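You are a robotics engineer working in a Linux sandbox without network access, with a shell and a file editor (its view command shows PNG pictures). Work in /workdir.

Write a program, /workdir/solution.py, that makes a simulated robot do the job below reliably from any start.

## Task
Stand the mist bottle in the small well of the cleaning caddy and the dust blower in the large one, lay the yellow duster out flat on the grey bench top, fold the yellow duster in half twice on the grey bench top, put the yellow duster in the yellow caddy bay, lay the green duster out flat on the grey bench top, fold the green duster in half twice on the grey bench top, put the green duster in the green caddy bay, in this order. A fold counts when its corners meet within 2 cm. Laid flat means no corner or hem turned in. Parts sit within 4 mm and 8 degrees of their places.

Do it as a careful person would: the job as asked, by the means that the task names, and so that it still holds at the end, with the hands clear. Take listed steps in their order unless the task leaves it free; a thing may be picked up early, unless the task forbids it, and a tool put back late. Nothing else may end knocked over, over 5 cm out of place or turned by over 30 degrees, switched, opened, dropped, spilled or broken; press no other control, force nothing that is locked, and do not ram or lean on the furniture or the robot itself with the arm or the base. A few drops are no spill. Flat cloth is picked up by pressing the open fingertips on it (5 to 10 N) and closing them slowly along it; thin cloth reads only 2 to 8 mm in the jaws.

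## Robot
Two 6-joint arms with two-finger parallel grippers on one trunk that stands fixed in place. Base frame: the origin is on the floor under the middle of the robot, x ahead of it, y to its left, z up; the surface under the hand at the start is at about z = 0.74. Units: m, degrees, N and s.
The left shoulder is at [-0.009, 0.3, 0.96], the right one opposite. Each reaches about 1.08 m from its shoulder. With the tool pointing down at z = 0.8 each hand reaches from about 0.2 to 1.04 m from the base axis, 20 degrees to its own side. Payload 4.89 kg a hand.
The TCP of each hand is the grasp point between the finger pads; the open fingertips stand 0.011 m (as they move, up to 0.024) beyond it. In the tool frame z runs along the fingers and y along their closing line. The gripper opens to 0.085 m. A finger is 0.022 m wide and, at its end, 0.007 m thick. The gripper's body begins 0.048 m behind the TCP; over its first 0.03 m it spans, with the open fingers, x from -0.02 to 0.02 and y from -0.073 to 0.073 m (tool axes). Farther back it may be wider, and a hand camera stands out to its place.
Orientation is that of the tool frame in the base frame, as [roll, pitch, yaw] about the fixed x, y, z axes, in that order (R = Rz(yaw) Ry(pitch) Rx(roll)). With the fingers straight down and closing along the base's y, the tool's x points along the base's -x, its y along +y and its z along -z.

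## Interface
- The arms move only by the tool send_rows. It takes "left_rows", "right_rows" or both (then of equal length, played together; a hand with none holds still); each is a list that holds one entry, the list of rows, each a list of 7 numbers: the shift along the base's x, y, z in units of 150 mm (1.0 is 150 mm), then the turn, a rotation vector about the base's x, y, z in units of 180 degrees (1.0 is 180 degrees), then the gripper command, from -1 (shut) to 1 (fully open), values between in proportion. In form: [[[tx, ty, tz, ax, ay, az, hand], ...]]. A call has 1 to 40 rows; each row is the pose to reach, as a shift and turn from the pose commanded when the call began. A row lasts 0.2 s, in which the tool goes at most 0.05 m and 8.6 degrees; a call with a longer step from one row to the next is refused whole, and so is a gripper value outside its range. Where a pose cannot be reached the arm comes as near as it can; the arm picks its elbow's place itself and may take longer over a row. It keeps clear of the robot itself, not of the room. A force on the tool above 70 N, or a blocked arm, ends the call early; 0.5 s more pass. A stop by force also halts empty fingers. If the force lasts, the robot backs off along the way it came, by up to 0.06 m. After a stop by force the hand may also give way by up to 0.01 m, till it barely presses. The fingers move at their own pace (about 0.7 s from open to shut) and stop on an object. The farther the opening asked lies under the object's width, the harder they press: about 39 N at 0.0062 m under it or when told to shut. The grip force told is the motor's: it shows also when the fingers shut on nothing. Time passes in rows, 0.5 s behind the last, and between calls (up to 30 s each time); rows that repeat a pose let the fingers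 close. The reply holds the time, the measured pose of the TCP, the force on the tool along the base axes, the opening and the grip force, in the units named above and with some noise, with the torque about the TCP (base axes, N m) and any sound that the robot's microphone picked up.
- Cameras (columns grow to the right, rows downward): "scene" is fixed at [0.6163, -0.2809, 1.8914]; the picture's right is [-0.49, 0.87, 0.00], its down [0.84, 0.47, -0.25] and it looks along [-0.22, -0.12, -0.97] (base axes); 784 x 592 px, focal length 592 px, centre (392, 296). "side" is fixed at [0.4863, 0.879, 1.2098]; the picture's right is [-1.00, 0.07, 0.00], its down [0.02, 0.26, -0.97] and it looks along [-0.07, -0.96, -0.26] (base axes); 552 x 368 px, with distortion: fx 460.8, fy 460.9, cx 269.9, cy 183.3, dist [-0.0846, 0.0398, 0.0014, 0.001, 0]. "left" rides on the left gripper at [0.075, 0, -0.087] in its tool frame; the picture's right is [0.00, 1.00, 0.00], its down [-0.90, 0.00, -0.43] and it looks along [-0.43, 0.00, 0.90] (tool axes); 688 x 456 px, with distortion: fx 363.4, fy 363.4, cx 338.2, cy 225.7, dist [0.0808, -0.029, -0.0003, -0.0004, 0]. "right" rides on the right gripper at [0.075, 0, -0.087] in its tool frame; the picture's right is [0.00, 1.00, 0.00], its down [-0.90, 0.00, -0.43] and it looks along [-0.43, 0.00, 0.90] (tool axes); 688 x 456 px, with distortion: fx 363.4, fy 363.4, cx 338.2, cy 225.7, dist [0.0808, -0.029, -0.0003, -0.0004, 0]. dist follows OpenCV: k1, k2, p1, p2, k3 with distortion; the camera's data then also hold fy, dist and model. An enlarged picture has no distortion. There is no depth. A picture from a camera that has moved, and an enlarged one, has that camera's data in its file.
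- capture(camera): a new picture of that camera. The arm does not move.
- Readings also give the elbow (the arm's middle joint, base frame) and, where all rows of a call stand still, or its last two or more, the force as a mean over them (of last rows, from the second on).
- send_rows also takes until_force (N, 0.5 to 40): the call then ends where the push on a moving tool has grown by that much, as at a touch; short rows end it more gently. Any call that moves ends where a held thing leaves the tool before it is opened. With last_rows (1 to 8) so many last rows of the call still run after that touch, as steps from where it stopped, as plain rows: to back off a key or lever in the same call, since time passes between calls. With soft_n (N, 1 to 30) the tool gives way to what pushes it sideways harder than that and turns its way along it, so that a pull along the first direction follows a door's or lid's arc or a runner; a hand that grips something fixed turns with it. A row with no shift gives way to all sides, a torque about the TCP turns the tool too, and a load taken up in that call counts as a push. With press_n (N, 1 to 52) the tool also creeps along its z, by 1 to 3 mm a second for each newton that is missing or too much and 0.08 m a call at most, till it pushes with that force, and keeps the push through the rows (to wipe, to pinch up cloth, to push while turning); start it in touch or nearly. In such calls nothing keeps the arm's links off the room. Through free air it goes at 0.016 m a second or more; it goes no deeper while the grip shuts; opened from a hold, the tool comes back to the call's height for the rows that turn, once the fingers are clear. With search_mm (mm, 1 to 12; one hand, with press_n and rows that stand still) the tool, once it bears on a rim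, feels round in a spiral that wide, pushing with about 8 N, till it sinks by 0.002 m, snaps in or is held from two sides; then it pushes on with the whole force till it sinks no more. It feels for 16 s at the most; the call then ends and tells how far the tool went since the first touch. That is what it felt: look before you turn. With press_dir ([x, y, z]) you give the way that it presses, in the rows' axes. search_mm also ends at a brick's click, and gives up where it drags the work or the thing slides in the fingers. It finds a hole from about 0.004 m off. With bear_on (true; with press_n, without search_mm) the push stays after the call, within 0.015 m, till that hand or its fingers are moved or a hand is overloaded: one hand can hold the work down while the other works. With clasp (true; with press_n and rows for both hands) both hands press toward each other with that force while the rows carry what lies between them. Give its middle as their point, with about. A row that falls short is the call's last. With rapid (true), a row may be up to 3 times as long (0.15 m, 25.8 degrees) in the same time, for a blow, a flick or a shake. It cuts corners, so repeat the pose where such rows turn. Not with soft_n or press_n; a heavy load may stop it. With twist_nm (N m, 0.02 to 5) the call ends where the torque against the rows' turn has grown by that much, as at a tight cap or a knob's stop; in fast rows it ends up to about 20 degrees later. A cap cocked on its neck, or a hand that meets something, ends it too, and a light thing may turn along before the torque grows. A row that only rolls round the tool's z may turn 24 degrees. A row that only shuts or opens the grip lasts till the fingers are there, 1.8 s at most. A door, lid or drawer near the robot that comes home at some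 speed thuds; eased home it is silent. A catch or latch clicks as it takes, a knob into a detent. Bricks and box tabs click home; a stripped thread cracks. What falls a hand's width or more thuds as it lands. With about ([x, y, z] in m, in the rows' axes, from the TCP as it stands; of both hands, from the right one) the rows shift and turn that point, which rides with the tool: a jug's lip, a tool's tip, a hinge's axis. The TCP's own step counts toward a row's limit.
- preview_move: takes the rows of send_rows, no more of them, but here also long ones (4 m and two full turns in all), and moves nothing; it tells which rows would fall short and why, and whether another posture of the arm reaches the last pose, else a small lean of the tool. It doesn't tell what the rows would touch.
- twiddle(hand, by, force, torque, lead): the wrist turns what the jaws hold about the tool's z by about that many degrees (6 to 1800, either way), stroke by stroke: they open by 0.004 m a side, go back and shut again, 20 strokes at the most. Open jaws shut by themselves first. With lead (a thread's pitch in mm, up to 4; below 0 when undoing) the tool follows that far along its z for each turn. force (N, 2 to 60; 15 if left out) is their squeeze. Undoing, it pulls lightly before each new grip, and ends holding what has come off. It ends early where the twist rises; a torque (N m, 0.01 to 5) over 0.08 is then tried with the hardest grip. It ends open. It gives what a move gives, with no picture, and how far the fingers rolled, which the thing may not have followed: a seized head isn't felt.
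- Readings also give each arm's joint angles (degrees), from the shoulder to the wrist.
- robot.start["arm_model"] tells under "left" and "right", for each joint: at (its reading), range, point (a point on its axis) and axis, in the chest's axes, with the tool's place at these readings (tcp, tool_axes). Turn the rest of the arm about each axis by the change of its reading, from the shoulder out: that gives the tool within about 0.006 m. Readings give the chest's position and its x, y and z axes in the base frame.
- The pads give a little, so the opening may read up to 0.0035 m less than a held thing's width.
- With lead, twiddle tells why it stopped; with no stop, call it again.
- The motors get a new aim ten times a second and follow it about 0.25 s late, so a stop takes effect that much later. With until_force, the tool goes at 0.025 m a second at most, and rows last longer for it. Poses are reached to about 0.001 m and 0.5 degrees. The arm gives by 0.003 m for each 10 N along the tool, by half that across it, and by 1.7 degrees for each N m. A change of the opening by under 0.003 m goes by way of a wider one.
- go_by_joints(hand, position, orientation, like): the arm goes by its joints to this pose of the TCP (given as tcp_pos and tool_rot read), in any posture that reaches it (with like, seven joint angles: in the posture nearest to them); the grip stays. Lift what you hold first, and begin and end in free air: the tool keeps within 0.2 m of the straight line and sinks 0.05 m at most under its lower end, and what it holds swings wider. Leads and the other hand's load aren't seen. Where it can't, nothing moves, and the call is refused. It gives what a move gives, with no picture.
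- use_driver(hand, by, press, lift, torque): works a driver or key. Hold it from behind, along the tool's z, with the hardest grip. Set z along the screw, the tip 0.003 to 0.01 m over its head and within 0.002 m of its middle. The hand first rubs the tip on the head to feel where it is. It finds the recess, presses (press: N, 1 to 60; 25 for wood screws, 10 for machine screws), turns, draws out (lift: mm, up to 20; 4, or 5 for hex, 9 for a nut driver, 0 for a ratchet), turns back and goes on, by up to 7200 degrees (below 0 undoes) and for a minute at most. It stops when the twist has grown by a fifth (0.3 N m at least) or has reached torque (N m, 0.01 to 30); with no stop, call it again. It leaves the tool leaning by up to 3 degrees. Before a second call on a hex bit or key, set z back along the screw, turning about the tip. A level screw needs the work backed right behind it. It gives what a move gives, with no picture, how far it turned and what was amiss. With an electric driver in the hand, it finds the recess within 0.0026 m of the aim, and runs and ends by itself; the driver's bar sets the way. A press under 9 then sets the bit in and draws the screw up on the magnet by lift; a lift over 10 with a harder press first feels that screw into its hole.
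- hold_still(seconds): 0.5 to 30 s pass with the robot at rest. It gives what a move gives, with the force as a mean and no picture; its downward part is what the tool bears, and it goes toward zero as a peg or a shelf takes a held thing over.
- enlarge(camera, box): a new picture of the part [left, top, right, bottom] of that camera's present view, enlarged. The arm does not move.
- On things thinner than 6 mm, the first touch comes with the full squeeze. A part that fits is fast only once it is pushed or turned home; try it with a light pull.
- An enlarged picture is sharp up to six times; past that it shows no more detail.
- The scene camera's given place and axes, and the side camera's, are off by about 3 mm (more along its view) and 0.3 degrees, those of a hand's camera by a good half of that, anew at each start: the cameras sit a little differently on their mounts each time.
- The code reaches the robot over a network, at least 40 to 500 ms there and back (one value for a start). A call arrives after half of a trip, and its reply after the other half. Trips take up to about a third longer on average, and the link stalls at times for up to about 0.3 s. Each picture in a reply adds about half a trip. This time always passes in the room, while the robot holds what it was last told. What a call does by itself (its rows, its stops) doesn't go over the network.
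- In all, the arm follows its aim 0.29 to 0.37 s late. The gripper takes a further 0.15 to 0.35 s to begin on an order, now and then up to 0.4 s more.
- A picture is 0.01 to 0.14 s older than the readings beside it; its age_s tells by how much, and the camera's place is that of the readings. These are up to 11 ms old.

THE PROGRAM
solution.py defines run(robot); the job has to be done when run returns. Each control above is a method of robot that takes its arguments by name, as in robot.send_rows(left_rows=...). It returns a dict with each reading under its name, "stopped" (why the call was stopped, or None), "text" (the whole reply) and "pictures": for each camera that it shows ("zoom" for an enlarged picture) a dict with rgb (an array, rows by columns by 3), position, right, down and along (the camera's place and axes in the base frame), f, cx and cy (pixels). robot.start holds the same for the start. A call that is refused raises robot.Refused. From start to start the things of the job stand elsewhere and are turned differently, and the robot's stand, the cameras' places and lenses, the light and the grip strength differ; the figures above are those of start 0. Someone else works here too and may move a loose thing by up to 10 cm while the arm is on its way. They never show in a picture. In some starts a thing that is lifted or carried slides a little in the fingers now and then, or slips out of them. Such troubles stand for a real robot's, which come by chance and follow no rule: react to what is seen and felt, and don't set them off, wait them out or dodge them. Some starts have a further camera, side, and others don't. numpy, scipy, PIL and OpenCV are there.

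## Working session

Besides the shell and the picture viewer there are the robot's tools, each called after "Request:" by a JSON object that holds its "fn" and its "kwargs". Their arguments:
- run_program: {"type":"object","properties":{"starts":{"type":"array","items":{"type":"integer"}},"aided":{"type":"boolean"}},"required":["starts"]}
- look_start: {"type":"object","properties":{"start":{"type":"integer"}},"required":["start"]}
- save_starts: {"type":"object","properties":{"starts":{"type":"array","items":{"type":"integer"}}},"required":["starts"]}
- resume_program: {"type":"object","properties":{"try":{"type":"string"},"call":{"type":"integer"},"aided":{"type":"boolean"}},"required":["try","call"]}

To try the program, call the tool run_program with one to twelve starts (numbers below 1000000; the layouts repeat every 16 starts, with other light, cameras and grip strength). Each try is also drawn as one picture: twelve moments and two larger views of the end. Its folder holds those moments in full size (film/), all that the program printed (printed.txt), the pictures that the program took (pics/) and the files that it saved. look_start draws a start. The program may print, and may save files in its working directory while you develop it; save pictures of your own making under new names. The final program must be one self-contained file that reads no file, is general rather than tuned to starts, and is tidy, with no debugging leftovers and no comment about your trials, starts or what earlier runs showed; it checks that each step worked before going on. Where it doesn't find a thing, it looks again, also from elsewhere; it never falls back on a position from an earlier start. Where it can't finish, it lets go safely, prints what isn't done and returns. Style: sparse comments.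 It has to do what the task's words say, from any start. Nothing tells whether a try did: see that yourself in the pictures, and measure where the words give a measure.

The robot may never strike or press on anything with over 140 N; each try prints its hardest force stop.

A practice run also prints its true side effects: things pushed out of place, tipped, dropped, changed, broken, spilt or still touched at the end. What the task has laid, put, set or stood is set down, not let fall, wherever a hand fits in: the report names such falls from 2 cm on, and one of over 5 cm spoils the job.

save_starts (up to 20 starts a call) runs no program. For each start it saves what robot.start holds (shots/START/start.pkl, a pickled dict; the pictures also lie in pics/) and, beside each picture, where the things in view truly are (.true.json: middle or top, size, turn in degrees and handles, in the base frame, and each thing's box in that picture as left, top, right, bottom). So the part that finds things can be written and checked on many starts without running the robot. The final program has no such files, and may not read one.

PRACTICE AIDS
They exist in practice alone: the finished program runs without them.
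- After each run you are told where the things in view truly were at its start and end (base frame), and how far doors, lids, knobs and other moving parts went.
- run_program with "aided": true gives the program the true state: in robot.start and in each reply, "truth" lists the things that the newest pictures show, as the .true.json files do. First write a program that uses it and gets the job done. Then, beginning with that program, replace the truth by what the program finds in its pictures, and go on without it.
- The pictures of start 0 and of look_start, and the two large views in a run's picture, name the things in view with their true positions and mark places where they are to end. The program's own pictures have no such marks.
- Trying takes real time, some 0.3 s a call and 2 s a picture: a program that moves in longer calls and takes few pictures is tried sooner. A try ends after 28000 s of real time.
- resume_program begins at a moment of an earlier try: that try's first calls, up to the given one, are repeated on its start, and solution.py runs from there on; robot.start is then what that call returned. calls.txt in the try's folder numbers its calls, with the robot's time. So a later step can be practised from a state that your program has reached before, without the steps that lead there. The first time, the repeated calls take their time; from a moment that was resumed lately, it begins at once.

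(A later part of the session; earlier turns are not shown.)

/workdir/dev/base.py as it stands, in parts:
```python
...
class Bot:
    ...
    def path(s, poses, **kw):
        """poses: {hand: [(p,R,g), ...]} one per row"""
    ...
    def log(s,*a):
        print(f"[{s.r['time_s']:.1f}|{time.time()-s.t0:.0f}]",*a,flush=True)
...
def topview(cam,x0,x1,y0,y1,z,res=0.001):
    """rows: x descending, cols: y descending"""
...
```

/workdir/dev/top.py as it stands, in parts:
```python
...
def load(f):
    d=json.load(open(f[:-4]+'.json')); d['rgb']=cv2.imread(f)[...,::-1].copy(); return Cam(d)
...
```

View /tmp/m.png

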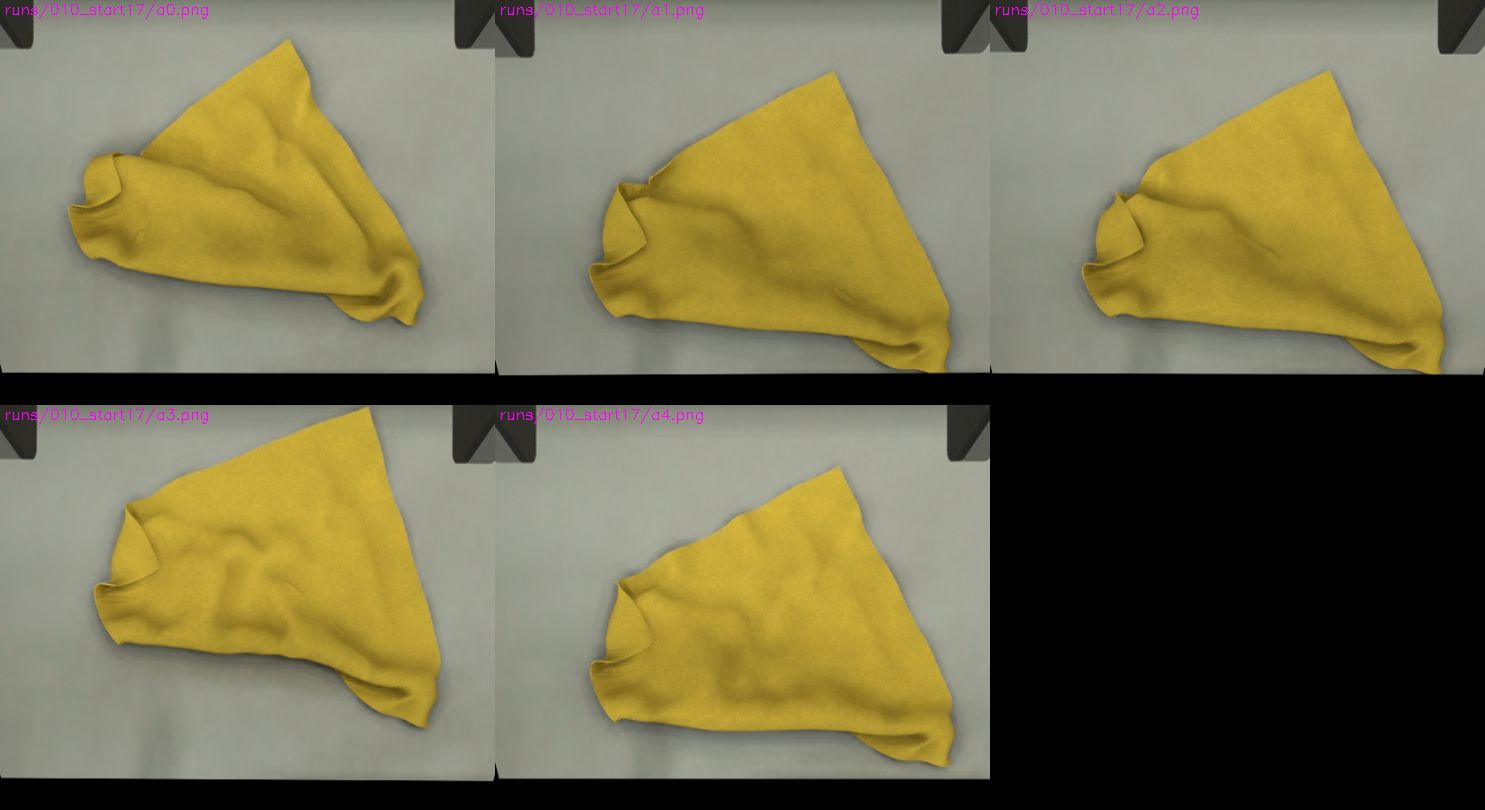

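```bash
cd /workdir; ls; cat dev/base.py; cat solution.py; ls runs
```

```text
dev
pics
runs
shots
solution.py
start0
import time
import numpy as np, cv2
from scipy.spatial.transform import Rotation as Rot, Slerp

DOWN = np.diag([-1.0, 1.0, -1.0])
def V(*a): return np.array(a, float)
def unit(v):
    v=np.asarray(v,float); return v/max(np.linalg.norm(v),1e-9)
def turn(axis, deg): return Rot.from_rotvec(unit(axis)*np.radians(deg)).as_matrix()
def down(yaw=0.0, lean=0.0, toward=None):
    R = turn([0,0,1], yaw) @ DOWN
    if lean:
        a = np.radians(yaw if toward is None else toward)
        R = turn([np.sin(a), -np.cos(a), 0], lean) @ R
    return R

class Cam:
    def __init__(s, d):
        s.rgb=d['rgb']; s.pos=np.array(d['position'],float)
        s.R=np.array([d['right'],d['down'],d['along']],float)
        s.K=np.array([[d['f'],0,d['cx']],[0,d.get('fy',d['f']),d['cy']],[0,0,1.0]])
        s.dist=np.array(d.get('dist',np.zeros(5)),float)
    def project(s,P):
        P=np.asarray(P,float); q=(P.reshape(-1,3)-s.pos)@s.R.T
        uv=cv2.projectPoints(q,np.zeros(3),np.zeros(3),s.K,s.dist)[0]
        return uv.reshape(P.shape[:-1]+(2,))
    def ray(s,uv):
        uv=np.asarray(uv,float)
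        n=cv2.undistortPoints(uv.reshape(-1,1,2),s.K,s.dist).reshape(-1,2)
        return (np.c_[n,np.ones(len(n))]@s.R).reshape(uv.shape[:-1]+(3,))
    def onto(s,uv,z):
        d=s.ray(uv); return s.pos+d*((z-s.pos[2])/d[...,2])[...,None]

class Bot:
    def __init__(s, robot):
        s.robot=robot; s.r=robot.start; s.t0=time.time()
        s.grip={h:float(np.clip(s.r[h+'_grip_width']/0.0425-1,-1,1)) for h in ('left','right')}
        for h in s.grip:
            if s.r[h+'_finger_force']>5: s.grip[h]=-1
        s.truth=robot.start.get('truth')
    def pos(s,h): return np.array(s.r[h+'_tcp_pos'])
    def rot(s,h): return Rot.from_euler('xyz',s.r[h+'_tool_rot'],degrees=True).as_matrix()
    def width(s,h): return s.r[h+'_grip_width']
    def _got(s,r):
        if 'truth' in r: s.truth=r['truth']
        if 'left_tcp_pos' in r: s.r=r
        if r['stopped']: print('   stopped:',r['stopped'])
        return r
    def thing(s,name):
        return next((t for t in s.truth if t['name']==name),None)
    def path(s, poses, **kw):
        """poses: {hand: [(p,R,g), ...]} one per row"""
        n=len(next(iter(poses.values())))
        base={h:(s.pos(h),s.rot(h)) for h in poses}
        for i in range(0,n,40):
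            args={}
            for h,ps in poses.items():
                p0,R0=base[h]
                args[h+'_rows']=[[ [*((p-p0)/0.15), *(Rot.from_matrix(R@R0.T).as_rotvec()/np.pi), g] for p,R,g in ps[i:i+40]]]
                args[h+'_rows']=[[[float(x) for x in row] for row in args[h+'_rows'][0]]]
                base[h]=ps[i:i+40][-1][:2]; s.grip[h]=ps[i:i+40][-1][2]
            r=s._got(s.robot.send_rows(**args,**kw))
            if r['stopped']: break
        return r
    def move(s, speed=0.22, hold=0, **kw):
        """left=/right= list of waypoints (p,R[,g]) (None keeps)"""
        ways={h:kw.pop(h) for h in ('left','right') if h in kw}
        cur={h:(s.pos(h),s.rot(h),s.grip[h]) for h in ways}
        out={h:[] for h in ways}
        for h in ways:
            if isinstance(ways[h],tuple): ways[h]=[ways[h]]
        for k in range(max(len(w) for w in ways.values())):
            nxt={}
            for h,w in ways.items():
                t=(tuple(w[k])+(None,)*3)[:3] if k<len(w) else (None,)*3
                nxt[h]=tuple(c if x is None else (np.asarray(x,float) if j<2 else x) for j,(x,c) in enumerate(zip(t,cur[h])))
            n=1
            for h in ways:
                n=max(n,np.linalg.norm(nxt[h][0]-cur[h][0])/(speed*0.2),np.degrees(Rot.from_matrix(nxt[h][1]@cur[h][1].T).magnitude())/8.0)
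            n=int(np.ceil(n))
            for h in ways:
                rv=Rot.from_matrix(nxt[h][1]@cur[h][1].T).as_rotvec()
                for i in range(1,n+1):
                    f=i/n
                    out[h].append((cur[h][0]+f*(nxt[h][0]-cur[h][0]),Rot.from_rotvec(rv*f).as_matrix()@cur[h][1],cur[h][2]+f*(nxt[h][2]-cur[h][2])))
            cur=nxt
        for h in ways: out[h]+= [out[h][-1]]*hold
        return s.path(out,**kw)
    def jaws(s,h,opening,rows=1,**kw):
        g=opening/0.0425-1; g0=s.grip[h]
        return s.path({h:[(s.pos(h),s.rot(h),float(np.clip(g0+(g-g0)*(i+1)/rows,-1,1))) for i in range(rows)]},**kw)
    def see(s,c): return Cam(s._got(s.robot.capture(camera=c))['pictures'][c])
    def zoom(s,c,box): return Cam(s._got(s.robot.enlarge(camera=c,box=[int(x) for x in box]))['pictures']['zoom'])
    def log(s,*a):
        print(f"[{s.r['time_s']:.1f}|{time.time()-s.t0:.0f}]",*a,flush=True)
    def state(s,h):
        r=s.r; return f"{h} {r[h+'_tcp_pos']} {r[h+'_tool_rot']} F{r[h+'_force']} w={r[h+'_grip_width']} ff={r[h+'_finger_force']}"
def G(w): return w/0.0425-1

import os, re
def start_no():
    m=re.search(r'start(\d+)',os.getcwd()); return int(m.group(1)) if m else 0
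_logf=None
def LOG(*a):
    global _logf
    if _logf is None: _logf=open('log.txt','a')
    print(*a,file=_logf,flush=True)
def _log(s,*a): LOG(f"[{s.r['time_s']:.1f}|{time.time()-s.t0:.0f}|c{s.calls}]",*a)
Bot.log=_log; Bot.calls=0
def _got(s,r):
    s.calls+=1
    if 'truth' in r: s.truth=r['truth']
    if 'left_tcp_pos' in r: s.r=r
    if r['stopped'] and 'as much as was asked' not in r['stopped']: s.log('   stopped:',r['stopped'])
    return r
Bot._got=_got
SIDE={'left':1.0,'right':-1.0}
def stretch(h,p,R):
    """shoulder-to-wrist distance (max 0.817) and roll joint angle"""
    m=V(1,-SIDE[h],1); z=R[:,2]*m
    c=(p-0.242*R[:,2])*m-V(0.06,-0.42,0.96)
    pan=np.arctan2(c[1],c[0])-np.arcsin(min(1,0.134/np.hypot(c[0],c[1])))
    u=V(np.cos(pan),np.sin(pan),0); a=V(-u[1],u[0],0)
    w=unit(np.cross(z,a)); q=c-0.1*w
    x=R[:,0]*m
    roll=np.degrees(np.arctan2(np.cross(-w,x)@z,-w@x))
    return np.hypot(q@u,q[2]),roll
def reach(h,p,yaw,least=0,most=70,limit=0.795):
    toward=np.degrees(np.arctan2(p[1]-0.42*SIDE[h],p[0]-0.06))
    for lean in range(least,most+1,2):
        R=down(yaw,lean,toward)
        if stretch(h,p,R)[0]<limit: break
    return R
def tip(w):
    """fingertip beyond TCP at opening w"""
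    return 0.024-0.057*(1-np.sqrt(1-(w/2/0.057-0.105)**2))
def topview(cam,x0,x1,y0,y1,z,res=0.001):
    """rows: x descending, cols: y descending"""
    xs=np.arange(x1,x0,-res); ys=np.arange(y1,y0,-res)
    P=np.stack([*np.meshgrid(xs,ys,indexing='ij'),np.full((len(xs),len(ys)),z)],-1)
    q=(P-cam.pos)@cam.R.T; n=q[...,:2]/np.maximum(q[...,2:],1e-3)
    r2=np.minimum((n**2).sum(-1),2.0); k1,k2,p1,p2,k3=cam.dist; f=1+k1*r2+k2*r2**2
    u=(n[...,0]*f+2*p1*n[...,0]*n[...,1]+p2*(r2+2*n[...,0]**2))*cam.K[0,0]+cam.K[0,2]
    v=(n[...,1]*f+p1*(r2+2*n[...,1]**2)+2*p2*n[...,0]*n[...,1])*cam.K[1,1]+cam.K[1,2]
    return cv2.remap(cam.rgb,u.astype(np.float32),v.astype(np.float32),cv2.INTER_LINEAR),P
def cmask(rgb,col):
    hsv=cv2.cvtColor(rgb,cv2.COLOR_RGB2HSV); H,S,Vv=[hsv[...,i].astype(int) for i in range(3)]
    if col=='yellow': m=(H>=15)&(H<=33)&(S>130)&(Vv>30)
    else: m=(H>=48)&(H<=80)&(S>80)&(Vv>20)
    return m.astype(np.uint8)
def biggest(m,k=3):
    m=cv2.morphologyEx(m,cv2.MORPH_OPEN,np.ones((k,k),np.uint8))
    n,l,st,_=cv2.connectedComponentsWithStats(m)
    if n<2: return m*0
    return (l==1+np.argmax(st[1:,4])).astype(np.uint8)
def save(name,rgb): cv2.imwrite(name,rgb[...,::-1])

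KNOWN=('time_s','left_','right_','chest','left joints allow','right joints allow')
def _got(s,r):
    s.calls+=1
    if 'truth' in r: s.truth=r['truth']
    if 'left_tcp_pos' in r:
        s.r=r
        for l in r['text'].split('\n'):
            if not l.startswith(KNOWN) and 'as much as was asked' not in l and l.strip(): s.log('   note:',l[:220])
    return r
Bot._got=_got
def zoom_at(b,c,cam,p,half):
    """enlarge round world point p, half-size in m"""
    u=cam.project(p); r=half*cam.K[0,0]/((p-cam.pos)@cam.R[2])
    H,W=cam.rgb.shape[:2]; rx=r*W/H
    x0=np.clip(u[0]-rx,0,max(0,W-2*rx)); y0=np.clip(u[1]-r,0,max(0,H-2*r))
    return b.zoom(c,[x0,y0,min(W,x0+2*rx),min(H,y0+2*r)])
def ang(d): return np.degrees(np.arctan2(d[1],d[0]))
def near_yaw(a,c=0): return (a-c+90)%180-90+c
def pinch(b,spec,w=0.05,press=7,floor=0.7425):
    """spec: {hand:(xy,closing direction)}"""
    W={}
    for h,(p,d) in spec.items():
        p=V(p[0],p[1],floor+tip(w)); R=reach(h,p,near_yaw(ang(d)-90))
        t=V(p[0],p[1],floor)-R[:,2]*tip(w)+V(0,0,0.011*abs(R[2,0]))
        W[h]=(t,R)
    b.move(**{h:[(t+V(0,0,0.06),R,G(w)),(t+V(0,0,0.012),R)] for h,(t,R) in W.items()})
    b.move(**{h:[(t,R)] for h,(t,R) in W.items()},speed=0.03)
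    b.path({h:[(b.pos(h),b.rot(h),G(w))]*2 for h in W},press_n=press)
    for h in W: b.log('pressed',b.state(h))
    b.path({h:[(b.pos(h),b.rot(h),-1)] for h in W},press_n=press)
    for h in W: b.log('pinched',b.state(h))
def view(b,name,c=(0.8,-0.05),h='right',half=0.2):
    v=V(c[0]-0.08,c[1],1.08)
    b.move(**{h:[(v,reach(h,v,0),1)]},hold=1)
    cam=b.see(h); z=zoom_at(b,h,cam,V(c[0],c[1],0.742),half)
    im,P=topview(z,c[0]-0.2,c[0]+0.2,c[1]-0.27,c[1]+0.27,0.742,0.0008); save(name+'.png',im)
    t=b.thing('yellow duster'); b.log(name,t and (t['corners'],t['top_z']))
    return cam

def pinch(b,spec,w=0.05,press=7,floor=0.7425,n=4,anchor=1.0):
    """spec: {hand:(xy,direction toward the finger that stays)}"""
    W={}
    for h,(p,d) in spec.items():
        p=V(p[0],p[1],floor+tip(w)); R=reach(h,p,near_yaw(ang(d)-90))
        t=V(p[0],p[1],floor)-R[:,2]*tip(w)+V(0,0,0.011*abs(R[2,0]))
        W[h]=(t,R)
    b.move(**{h:[(t+V(0,0,0.06),R,G(w)),(t+V(0,0,0.008),R)] for h,(t,R) in W.items()})
    b.path({h:[(t,R,G(w))]*3 for h,(t,R) in W.items()},press_n=press)
    for h in W: b.log('pressed',b.state(h))
    b.path({h:[(b.pos(h)+unit(spec[h][1])*anchor*w/2*i/n,b.rot(h),G(w*(1-i/n))) for i in range(1,n+1)] for h in W},press_n=press)
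    for h in W: b.log('pinched',b.state(h))
def tighten(b,hs):
    hs=[h for h in hs if b.r[h+'_finger_force']<25]
    if hs:
        b.path({h:[(b.pos(h),b.rot(h),G(max(0.0002,b.width(h)-0.002))),(b.pos(h),b.rot(h),-1)] for h in hs})
        for h in hs: b.log('tightened',b.state(h))

def level_reach(h,p,yaw,limit=0.805):
    best=None
    for lean in sorted(range(-40,41,2),key=abs):
        R=down(yaw,lean); s=stretch(h,p,R)[0]
        if s<limit: return R
        if best is None or s<best[0]: best=(s,R)
    return best[1]
def pinch(b,spec,w=0.05,press=7,floor=0.7425,n=10,anchor=1.0,regrip=True):
    """spec: {hand:(xy,direction toward the finger that stays)}"""
    W={}
    for h,(p,d) in spec.items():
        p=V(p[0],p[1],floor+tip(w)); R=level_reach(h,p,near_yaw(ang(d)-90))
        t=V(p[0],p[1],floor)-R[:,2]*tip(w)+V(0,0,0.011*abs(R[2,0]))
        W[h]=(t,R)
    b.move(**{h:[(t+V(0,0,0.06),R,G(w)),(t+V(0,0,0.008),R)] for h,(t,R) in W.items()})
    b.path({h:[(t,R,G(w))]*3 for h,(t,R) in W.items()},press_n=press)
    for h in W: b.log('pressed',b.state(h))
    b.path({h:[(b.pos(h)+unit(spec[h][1])*anchor*w/2*i/n,b.rot(h),G(w*(1-i/n))) for i in range(1,n+1)] for h in W},press_n=press)
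    for h in W: b.log('pinched',b.state(h))
    hs=[h for h in W if b.r[h+'_finger_force']<25]
    if hs and regrip:
        b.path({h:[(b.pos(h),b.rot(h),G(max(0.0032,b.width(h)+0.0005))),(b.pos(h),b.rot(h),-1)] for h in hs})
        for h in hs: b.log('tightened',b.state(h))

def close_look(b,h,p,name,half=0.07,z=0.9):
    v=V(p[0]-0.03,p[1],z)
    b.move(**{h:[(b.pos(h)*V(1,1,0)+V(0,0,max(b.pos(h)[2],0.81)),None),(v,reach(h,v,0),1)]},hold=1)
    cam=b.see(h); c=zoom_at(b,h,cam,V(p[0],p[1],0.742),half*1.1)
    im,P=topview(c,p[0]-half,p[0]+half,p[1]-half,p[1]+half,0.742,half/200); save(name+'.png',im)
    t=b.thing('yellow duster'); b.log(name,t and (t['corners'],t['top_z']))
    return im,P
def tip_of(im,P,d,col='yellow'):
    m=biggest(cmask(im,col)); pts=P[m>0]; return pts[np.argmax(pts@d)]
def unpinch(b,spec,w=0.05,press=4,n=8,anchor=1.0):
    b.path({h:[(b.pos(h),b.rot(h),-1)]*2 for h in spec},press_n=press)
    b.path({h:[(b.pos(h)-unit(d)*anchor*w/2*i/n,b.rot(h),G(w*i/n)) for i in range(1,n+1)] for h,d in spec.items()},press_n=press)
    for h in spec: b.log('unpinched',b.state(h))

def touch_pose(h,p,yaw,w,floor=0.7425,R=None):
    if R is None: R=level_reach(h,V(p[0],p[1],floor+tip(w)),yaw)
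    return V(p[0],p[1],floor)-R[:,2]*tip(w)+V(0,0,0.011*abs(R[2,0])),R,G(w)
def spread(b,h,p,d,w1=0.08,press=6,w0=0.0,n=12,floor=0.7425):
    d=unit(d); yaw=near_yaw(ang(d)-90); R=level_reach(h,V(*(p+d*w1/2)[:2],0.76),yaw)
    t=touch_pose(h,p,yaw,w0,floor,R)
    b.move(**{h:[(b.pos(h)*V(1,1,0)+V(0,0,max(b.pos(h)[2],0.8)),None),(t[0]+V(0,0,0.05),R,G(w0)),(t[0]+V(0,0,0.01),R)]})
    b.path({h:[t]*3},press_n=press); b.log('pressed',b.state(h))
    off=b.pos(h)-t[0]; off[:2]=0
    ps=[touch_pose(h,p+d*(w-w0)/2,yaw,w,floor,R) for w in np.linspace(w0,w1,n+1)[1:]]
    b.path({h:[(q+off,R,g) for q,R,g in ps]},press_n=press); b.log('spread',b.state(h))
def slide(b,h,p,q,press=4,w=0.0,speed=0.05,yaw=None,floor=0.7425):
    if yaw is None: yaw=near_yaw(ang(q-p)-90)
    R=level_reach(h,V(max(p[0],q[0]),(p[1]+q[1])/2,0.765),yaw)
    t=touch_pose(h,p,yaw,w,floor,R)
    b.move(**{h:[(b.pos(h)*V(1,1,0)+V(0,0,max(b.pos(h)[2],0.8)),None),(t[0]+V(0,0,0.05),R,G(w)),(t[0]+V(0,0,0.012),R)]})
    b.path({h:[t]*3},press_n=press); b.log('pressed',b.state(h))
    b.move(**{h:[(b.pos(h)+(q-p)*V(1,1,0),None)]},speed=speed,press_n=press); b.log('slid',b.state(h))
def view(b,name,c=(0.8,-0.05),h='right',stereo=False):
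    v=V(c[0]-0.08,c[1],1.08)
    b.move(**{h:[(b.pos(h)*V(1,1,0)+V(0,0,max(b.pos(h)[2],0.82)),None),(v,reach(h,v,0),1)]},hold=1)
    cam=b.see(h); z=zoom_at(b,h,cam,V(c[0],c[1],0.742),0.17)
    im,P=topview(z,c[0]-0.18,c[0]+0.18,c[1]-0.22,c[1]+0.22,0.742,0.0008); save(name+'.png',im)
    t=b.thing('yellow duster'); b.log(name,t and (t['corners'],t['top_z']))
    if stereo:
        for dy in (-0.07,0.07):
            b.move(**{h:[(v+V(0,dy,-0.06),None)]},hold=2); cam=b.see(h)
            zoom_at(b,h,cam,V(c[0],c[1],0.742),0.17); zoom_at(b,h,cam,V(c[0],c[1]-0.08,0.742),0.08)
    return im,P
import sys; sys.path.insert(0,'/workdir/dev')
from base import *
def run(robot):
    b=Bot(robot); h='right'; c=(0.81,-0.02)
    b.move(left=[(V(.6,.35,1.05),down(0))])
    view(b,'a0',c,stereo=True)
    spread(b,h,V(0.77,-0.12,0),V(-0.07,-0.048,0)); view(b,'a1',c)
    spread(b,h,V(0.825,0.065,0),V(0.2,1,0)); view(b,'a2',c)
    slide(b,h,V(0.755,-0.02,0),V(0.83,-0.02,0),press=3); view(b,'a3',c)
    slide(b,h,V(0.83,-0.02,0),V(0.76,-0.02,0),press=8); view(b,'a4',c)
002_start0
003_start0
004_start0
004_start10
004_start14
004_start6
005_start1
005_start14
005_start17
005_start23
005_start4
005_start6
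005_start7
005_start9
006_start17
007_start17
008_start17
009_start17
010_start17
```

```bash
cd /workdir; cat dev/show.py dev/montage.py dev/top.py; ls shots/0 shots/0/pics; cat shots/0/pics/*scene.true.json
```

```text
import sys,glob,os
sys.path.insert(0,'/workdir/dev')
from montage import montage
# show.py cols scale "runglob" idx,idx,... 
cols=int(sys.argv[1]); sc=float(sys.argv[2]); files=[];labs=[]
for d in sorted(glob.glob('/workdir/runs/'+sys.argv[3])):
    fs=[f for f in sorted(glob.glob(d+'/pics/*.png')) if '/000_' not in f]
    idx=range(len(fs)) if len(sys.argv)<5 else eval('['+sys.argv[4]+']')
    for i in idx:
        if -len(fs)<=i<len(fs): files.append(fs[i]); labs.append(os.path.basename(d)+f' #{i} '+os.path.basename(fs[i]))
if os.path.exists('/tmp/m.png'): os.remove('/tmp/m.png')
montage(files,'/tmp/m.png',cols,sc,labs)
import sys, cv2, numpy as np
def montage(files, out, cols=3, scale=1.0, labels=None):
    ims=[]
    for i,f in enumerate(files):
        im=cv2.imread(f) if isinstance(f,str) else f.copy()
        im=cv2.resize(im,None,fx=scale,fy=scale,interpolation=cv2.INTER_AREA if scale<1 else cv2.INTER_CUBIC)
        lab=labels[i] if labels else (f[-26:] if isinstance(f,str) else str(i))
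        cv2.putText(im,lab,(4,14),0,0.5,(255,0,255),1)
        ims.append(im)
    h=max(i.shape[0] for i in ims); w=max(i.shape[1] for i in ims)
    rows=(len(ims)+cols-1)//cols
    M=np.zeros((rows*h,cols*w,3),np.uint8)
    for i,im in enumerate(ims):
        r,c=divmod(i,cols); M[r*h:r*h+im.shape[0],c*w:c*w+im.shape[1]]=im
    cv2.imwrite(out,M)
if __name__=='__main__':
    montage(sys.argv[4:],sys.argv[1],int(sys.argv[2]),float(sys.argv[3]))
import sys,json; sys.path.insert(0,'/workdir/dev')
from base import *
def load(f):
    d=json.load(open(f[:-4]+'.json')); d['rgb']=cv2.imread(f)[...,::-1].copy(); return Cam(d)
def grid(cam,c,half=(0.2,0.27),res=0.0006):
    im,P=topview(cam,c[0]-half[0],c[0]+half[0],c[1]-half[1],c[1]+half[1],0.743,res); im=im.copy()
    for x in np.arange(0,1.2,0.05):
        r=int((c[0]+half[0]-x)/res); cv2.line(im,(0,r),(14,r),(255,0,0),1); cv2.putText(im,f'{x:.2f}',(16,r+4),0,0.4,(255,0,0))
        for y in np.arange(-1,1,0.05):
            q=int((c[1]+half[1]-y)/res); cv2.circle(im,(q,r),1,(255,0,0),-1)
            if abs(x)<1e-6: cv2.putText(im,f'{y:.2f}',(q-14,12),0,0.4,(255,0,0))
    return im
if __name__=='__main__':
    save('/tmp/m.png',grid(load(sys.argv[1]),(float(sys.argv[2]),float(sys.argv[3]))))
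shots/0:
pics
start.pkl

shots/0/pics:
000_left.json
000_left.png
000_left.true.json
000_right.json
000_right.png
000_right.true.json
000_scene.json
000_scene.png
000_scene.true.json
000_side.json
000_side.png
000_side.true.json
{"time_s": 0.0, "things": [{"name": "mist bottle", "centre": [0.444, -0.123, 0.8], "size": [0.037, 0.037, 0.113], "yaw": -54.0, "tilt": 0, "foot_top_z": [0.744, 0.857], "box": [498, 402, 526, 425]}, {"name": "dust blower", "centre": [0.593, -0.365, 0.799], "size": [0.05, 0.05, 0.118], "yaw": -172.0, "tilt": 0, "foot_top_z": [0.74, 0.858], "box": [343, 406, 371, 434]}, {"name": "yellow duster", "centre": [0.555, -0.772, 0.765], "corners": [[0.461, -0.781, 0.749], [0.555, -0.851, 0.763], [0.646, -0.816, 0.771], [0.553, -0.68, 0.765]], "top_z": 0.822, "box": [142, 261, 235, 334]}, {"name": "grey bench top", "top": [0.648, -0.227, 0.74], "size": [1.385, 0.78], "yaw": -90.0}, {"name": "yellow caddy bay", "top": [0.585, -0.192, 0.744], "size": [0.188, 0.186], "yaw": -90.0}, {"name": "green duster", "centre": [0.712, -0.797, 0.762], "corners": [[0.581, -0.75, 0.771], [0.591, -0.79, 0.771], [0.752, -0.882, 0.761], [0.764, -0.722, 0.757]], "top_z": 0.796, "box": [83, 311, 191, 407]}, {"name": "green caddy bay", "top": [0.392, -0.192, 0.744], "size": [0.188, 0.186], "yaw": -90.0}, {"name": "cleaning caddy", "centre": [0.488, -0.155, 0.753], "size": [0.27, 0.39, 0.026], "yaw": -90.0, "tilt": 0, "foot_top_z": [0.74, 0.766], "box": [369, 305, 589, 562]}, {"name": "cloth tub", "centre": [0.644, -0.78, 0.765], "size": [0.2, 0.4, 0.05], "yaw": -99.0, "tilt": 0, "foot_top_z": [0.74, 0.79], "box": [44, 230, 264, 449]}, {"name": "teal t-shirt", "centre": [0.607, 0.325, 0.774], "corners": [[0.512, 0.304, 0.746], [0.639, 0.219, 0.75], [0.723, 0.284, 0.754], [0.602, 0.446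, 0.757]], "top_z": 0.843, "box": [649, 568, 746, 592]}, {"name": "wash basket", "centre": [0.51, 0.332, 0.775], "size": [0.28, 0.44, 0.07], "yaw": -90.0, "tilt": 0, "foot_top_z": [0.74, 0.81], "box": [623, 429, 750, 592]}]}
```

View /workdir/start0/pics/000_scene.png

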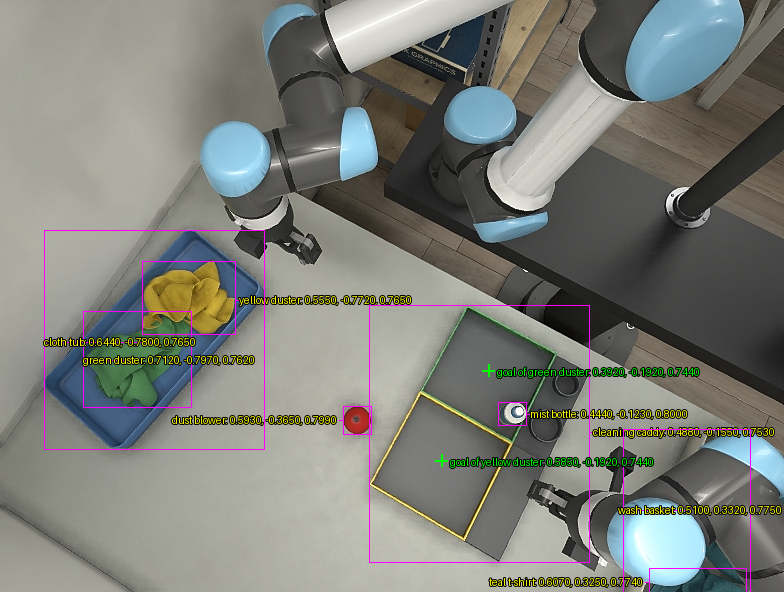

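```bash
cd /workdir; python3 dev/montage.py /tmp/m.png 3 0.9 runs/010_start17/a?.png; cat runs/010_start17/log.txt; ls runs/005_start17 runs/005_start17/pics; cat runs/005_start17/log.txt | cut -c1-220
```

```text
[97.6|6|c4] a0 ([[0.704, -0.12, 0.746], [0.702, -0.17, 0.741], [0.949, -0.055, 0.749], [0.803, 0.134, 0.753]], 0.781)
[106.8|19|c14] pressed right [0.7703, -0.1194, 0.7649] [179.8, -0.2, 124.6] F[-1.4, 1.0, 12.0] w=0.0 ff=35.5
[110.0|26|c15] spread right [0.7369, -0.1436, 0.7542] [180.0, -0.1, 124.1] F[0.6, 1.6, 5.6] w=0.0805 ff=2.3
[112.8|31|c18] a1 ([[0.708, 0.089, 0.745], [0.657, -0.201, 0.741], [0.925, -0.1, 0.744], [0.793, 0.102, 0.745]], 0.772)
[117.2|36|c20] pressed right [0.8222, 0.0654, 0.7672] [179.9, 8.2, 168.8] F[-0.7, -0.5, 4.8] w=0.0002 ff=33.8
[120.5|43|c21] spread right [0.8312, 0.1048, 0.7564] [-179.8, 7.6, 168.9] F[-0.1, -0.3, 4.5] w=0.0805 ff=2.7
[123.3|48|c24] a2 ([[0.708, 0.09, 0.744], [0.658, -0.201, 0.741], [0.925, -0.1, 0.744], [0.793, 0.102, 0.747]], 0.772)
[128.8|57|c26] pressed right [0.7556, -0.0204, 0.7666] [-179.9, 0.1, 90.1] F[-0.6, -0.1, 7.6] w=0.0 ff=35.5
[131.2|64|c27] slid right [0.8301, -0.02, 0.7669] [-179.7, 0.1, 90.1] F[-1.1, 0.3, 2.8] w=0.0 ff=35.2
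[135.1|71|c30] a3 ([[0.774, 0.092, 0.753], [0.702, -0.18, 0.741], [0.986, -0.126, 0.744], [0.892, 0.086, 0.755]], 0.767)
[140.5|77|c32] pressed right [0.8304, -0.0199, 0.7665] [179.8, -0.1, 90.1] F[-0.7, 0.4, 14.9] w=0.0 ff=35.8
[142.7|83|c33] slid right [0.7613, -0.0203, 0.7666] [179.8, -0.1, 90.1] F[2.1, 0.2, 8.5] w=0.0 ff=35.6
[146.5|90|c36] a4 ([[0.707, 0.091, 0.752], [0.669, -0.204, 0.741], [0.933, -0.104, 0.743], [0.825, 0.088, 0.755]], 0.765)
runs/005_start17:
calls.txt
film
film.png
log.txt
pics
printed.txt
solution.py
top0.png
top1.png
top2.png

runs/005_start17/pics:
000_left.json
000_left.png
000_right.json
000_right.png
000_scene.json
000_scene.png
000_side.json
000_side.png
011_left.json
011_left.png
013_left.json
013_left.png
019_right.json
019_right.png
029_left.json
029_left.png
031_left.json
031_left.png
036_right.json
036_right.png
045_left.json
045_left.png
048_left.json
048_left.png
053_right.json
053_right.png
[8.9|13|c3] touch right [0.3603, -0.6873, 0.7651] [179.7, 0.1, -179.8] F[-0.3, -0.2, 2.4] w=0.0699 ff=0.7
[10.1|19|c4] pressed right [0.3602, -0.6871, 0.7646] [179.7, 0.2, -179.8] F[-0.4, -0.5, 5.9] w=0.0702 ff=1.6
[13.7|45|c5] pinch right [0.3609, -0.6872, 0.7731] [-180.0, 0.5, 179.8] F[0.4, -1.0, 8.1] w=0.0057 ff=27.8
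[15.8|60|c6] lift right [0.3599, -0.6854, 0.8469] [-180.0, 0.0, 179.9] F[0.3, 0.5, -1.0] w=0.0045 ff=43.5
[20.4|86|c7] up right [0.7979, -0.3809, 1.2006] [-180.0, 0.0, 179.9] F[0.6, -0.4, -0.3] w=0.0045 ff=44.3
[24.2|103|c9] shaken right [0.7994, -0.3778, 1.1997] [-180.0, 0.1, 179.8] F[-0.7, 0.4, -0.5] w=0.0045 ff=43.4
[29.8|124|c11] laid right [0.795, 0.1177, 0.7852] [-180.0, 0.0, -179.7] F[-0.4, -0.7, -0.5] w=0.0045 ff=43.6
[35.2|137|c14] area 0.020224 [ 0.786 -0.044  0.745] [ 4.75657629e-01  8.79630502e-01 -7.16216708e-13]
[39.9|145|c16] touch right [0.7954, -0.0265, 0.7629] [179.6, -0.1, 151.3] F[-0.3, 0.1, 1.1] w=0.0596 ff=0.4
[41.1|148|c17] pressed right [0.7952, -0.0263, 0.762] [179.4, -0.1, 151.3] F[-0.1, -0.4, 5.5] w=0.0598 ff=1.1
[49.4|179|c18] pinch right [0.7954, -0.0265, 0.7672] [-180.0, -0.1, 151.3] F[-1.8, -0.4, 6.1] w=0.0047 ff=6.2
[51.5|185|c19] lift right [0.795, -0.0263, 0.8459] [-180.0, -0.2, 151.3] F[0.6, 0.4, 0.0] w=0.0023 ff=44.2
[55.5|199|c20] up right [0.7972, -0.3798, 1.2018] [179.9, 0.2, 180.0] F[-0.6, 0.2, 0.1] w=0.0023 ff=44.2
[59.3|213|c22] shaken right [0.8, -0.3802, 1.2042] [179.9, 0.2, 180.0] F[-1.0, 0.4, -0.1] w=0.0023 ff=43.9
[64.0|232|c24] laid right [0.796, 0.1205, 0.7807] [-179.8, -0.2, 180.0] F[-0.6, -0.2, 0.0] w=0.0023 ff=43.2
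[68.5|242|c27] area 0.036795 [ 0.708 -0.155  0.745] [ 5.21471319e-02  9.98639413e-01 -1.18312445e-12]
[72.8|250|c29] touch right [0.71, -0.1332, 0.7615] [-179.8, -0.2, 177.2] F[-0.1, -0.4, 1.5] w=0.0611 ff=0.3
[74.0|253|c30] pressed right [0.7102, -0.1327, 0.761] [-179.9, -0.1, 177.3] F[-1.2, 0.2, 5.9] w=0.0613 ff=1.7
[79.4|268|c31] pinch right [0.7109, -0.1333, 0.7662] [-179.9, -0.1, 177.0] F[-0.5, -1.4, 6.9] w=0.0037 ff=43.6
[80.8|274|c32] lift right [0.7082, -0.1345, 0.8458] [-179.9, -0.1, 177.0] F[-0.5, 0.1, 0.0] w=0.0037 ff=44.1
[84.2|284|c33] up right [0.796, -0.3797, 1.2005] [-179.9, 0.1, -180.0] F[0.3, 0.1, 0.3] w=0.0037 ff=44.4
[88.2|298|c35] shaken right [0.8041, -0.3787, 1.1985] [-179.9, -0.1, 180.0] F[-0.4, -0.1, 0.0] w=0.0037 ff=44.0
[92.9|313|c37] laid right [0.7947, 0.1194, 0.787] [-179.9, -0.1, 180.0] F[0.2, -0.6, -0.3] w=0.0037 ff=43.9
[97.3|322|c40] area 0.053916 [ 0.752 -0.184  0.745] [-6.14267781e-02  9.98111592e-01 -1.43142386e-12]
```

View /tmp/m.png

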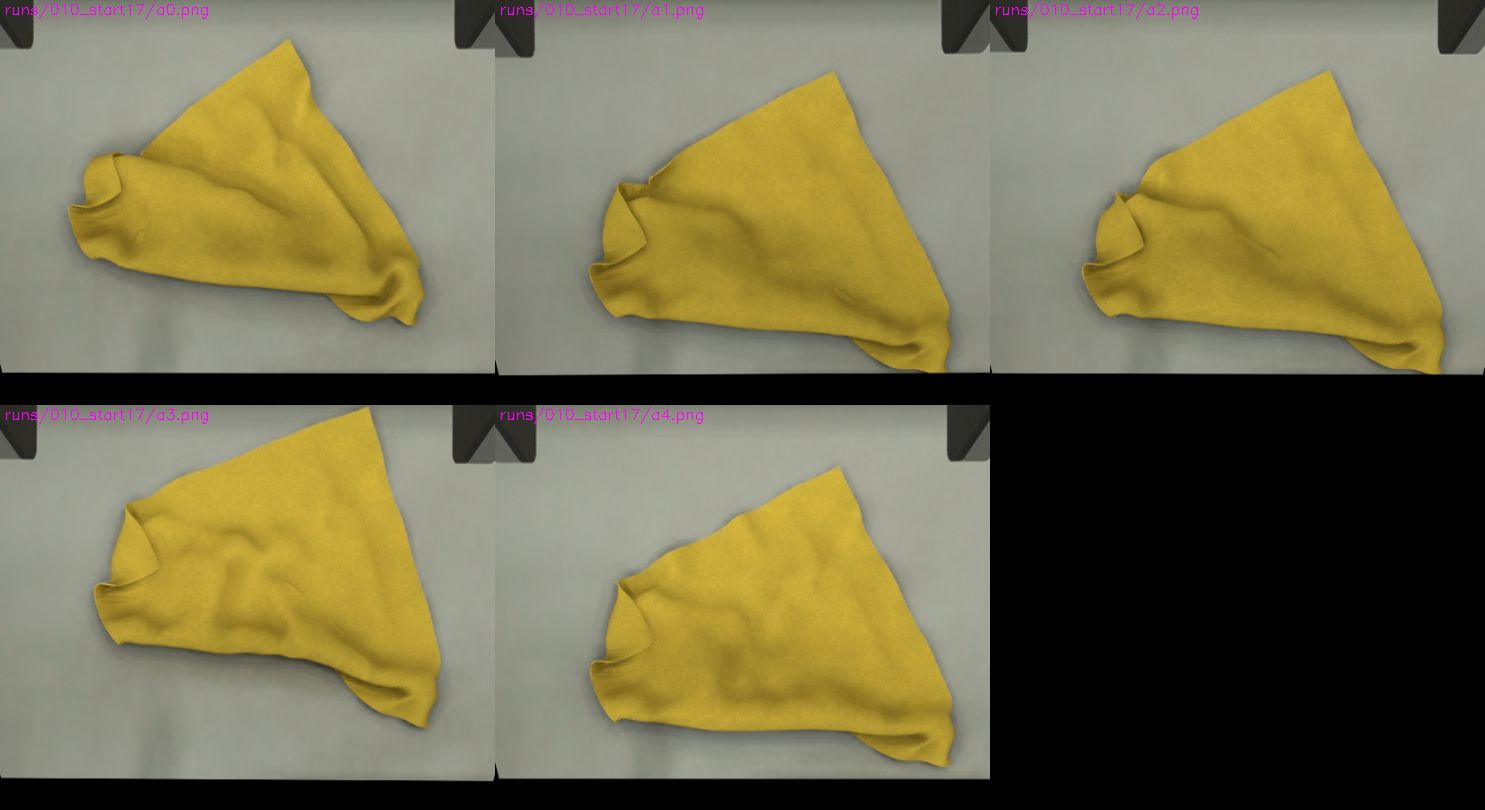

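```bash
cd /workdir; ls runs/010_start17/pics; cat > dev/stereo_t.py <<'E'
import sys,time; sys.path.insert(0,'/workdir/dev')
from top import *
a=load('runs/010_start17/pics/062_zoom.png'); b=load('runs/010_start17/pics/066_zoom.png')
print(a.pos,b.pos,a.K[0,0])
res=0.0008
box=(0.66,0.99,-0.21,0.17)
t=time.time()
def hp(im):
    g=np.log(cv2.cvtColor(im,cv2.COLOR_RGB2GRAY).astype(np.float32)+4)
    return cv2.GaussianBlur(g,(0,0),0.7)-cv2.GaussianBlur(g,(0,0),3)
zs=np.arange(0.735,0.79,0.001); C=[]
for z in zs:
    A=hp(topview(a,*box,z,res)[0]); B=hp(topview(b,*box,z,res)[0])
    f=lambda x: cv2.GaussianBlur(x,(0,0),4)
    A/=np.sqrt(f(A*A))+1e-3; B/=np.sqrt(f(B*B))+1e-3
    C.append(f(A*B)/np.sqrt(f(A*A)*f(B*B)+1e-9))
C=np.array(C); print(time.time()-t)
k=C.argmax(0); Z=zs[k]
im=topview(a,*box,0.743,res)[0]
col=cv2.applyColorMap(np.clip((Z-0.735)/0.035*255,0,255).astype(np.uint8),cv2.COLORMAP_JET)
q=cv2.cvtColor(np.clip(C.max(0)*255,0,255).astype(np.uint8),cv2.COLOR_GRAY2BGR)
h=cv2.cvtColor(np.clip(hp(im)*2000+128,0,255).astype(np.uint8),cv2.COLOR_GRAY2BGR)
cv2.imwrite('/tmp/m.png',np.vstack([np.hstack([im[...,::-1],col]),np.hstack([h,q])]))
E
python3 dev/stereo_t.py
```

```text
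054_right.json
054_right.png
057_right.json
057_right.png
059_zoom.json
059_zoom.png
061_right.json
061_right.png
062_zoom.json
062_zoom.png
063_zoom.json
063_zoom.png
065_right.json
065_right.png
066_zoom.json
066_zoom.png
067_zoom.json
067_zoom.png
074_right.json
074_right.png
075_zoom.json
075_zoom.png
081_right.json
081_right.png
082_zoom.json
082_zoom.png
089_right.json
089_right.png
090_zoom.json
090_zoom.png
096_right.json
096_right.png
097_zoom.json
097_zoom.png
[ 0.6554 -0.0917  1.1059] [0.6535 0.0502 1.1096] 533.5
6.041013240814209
```

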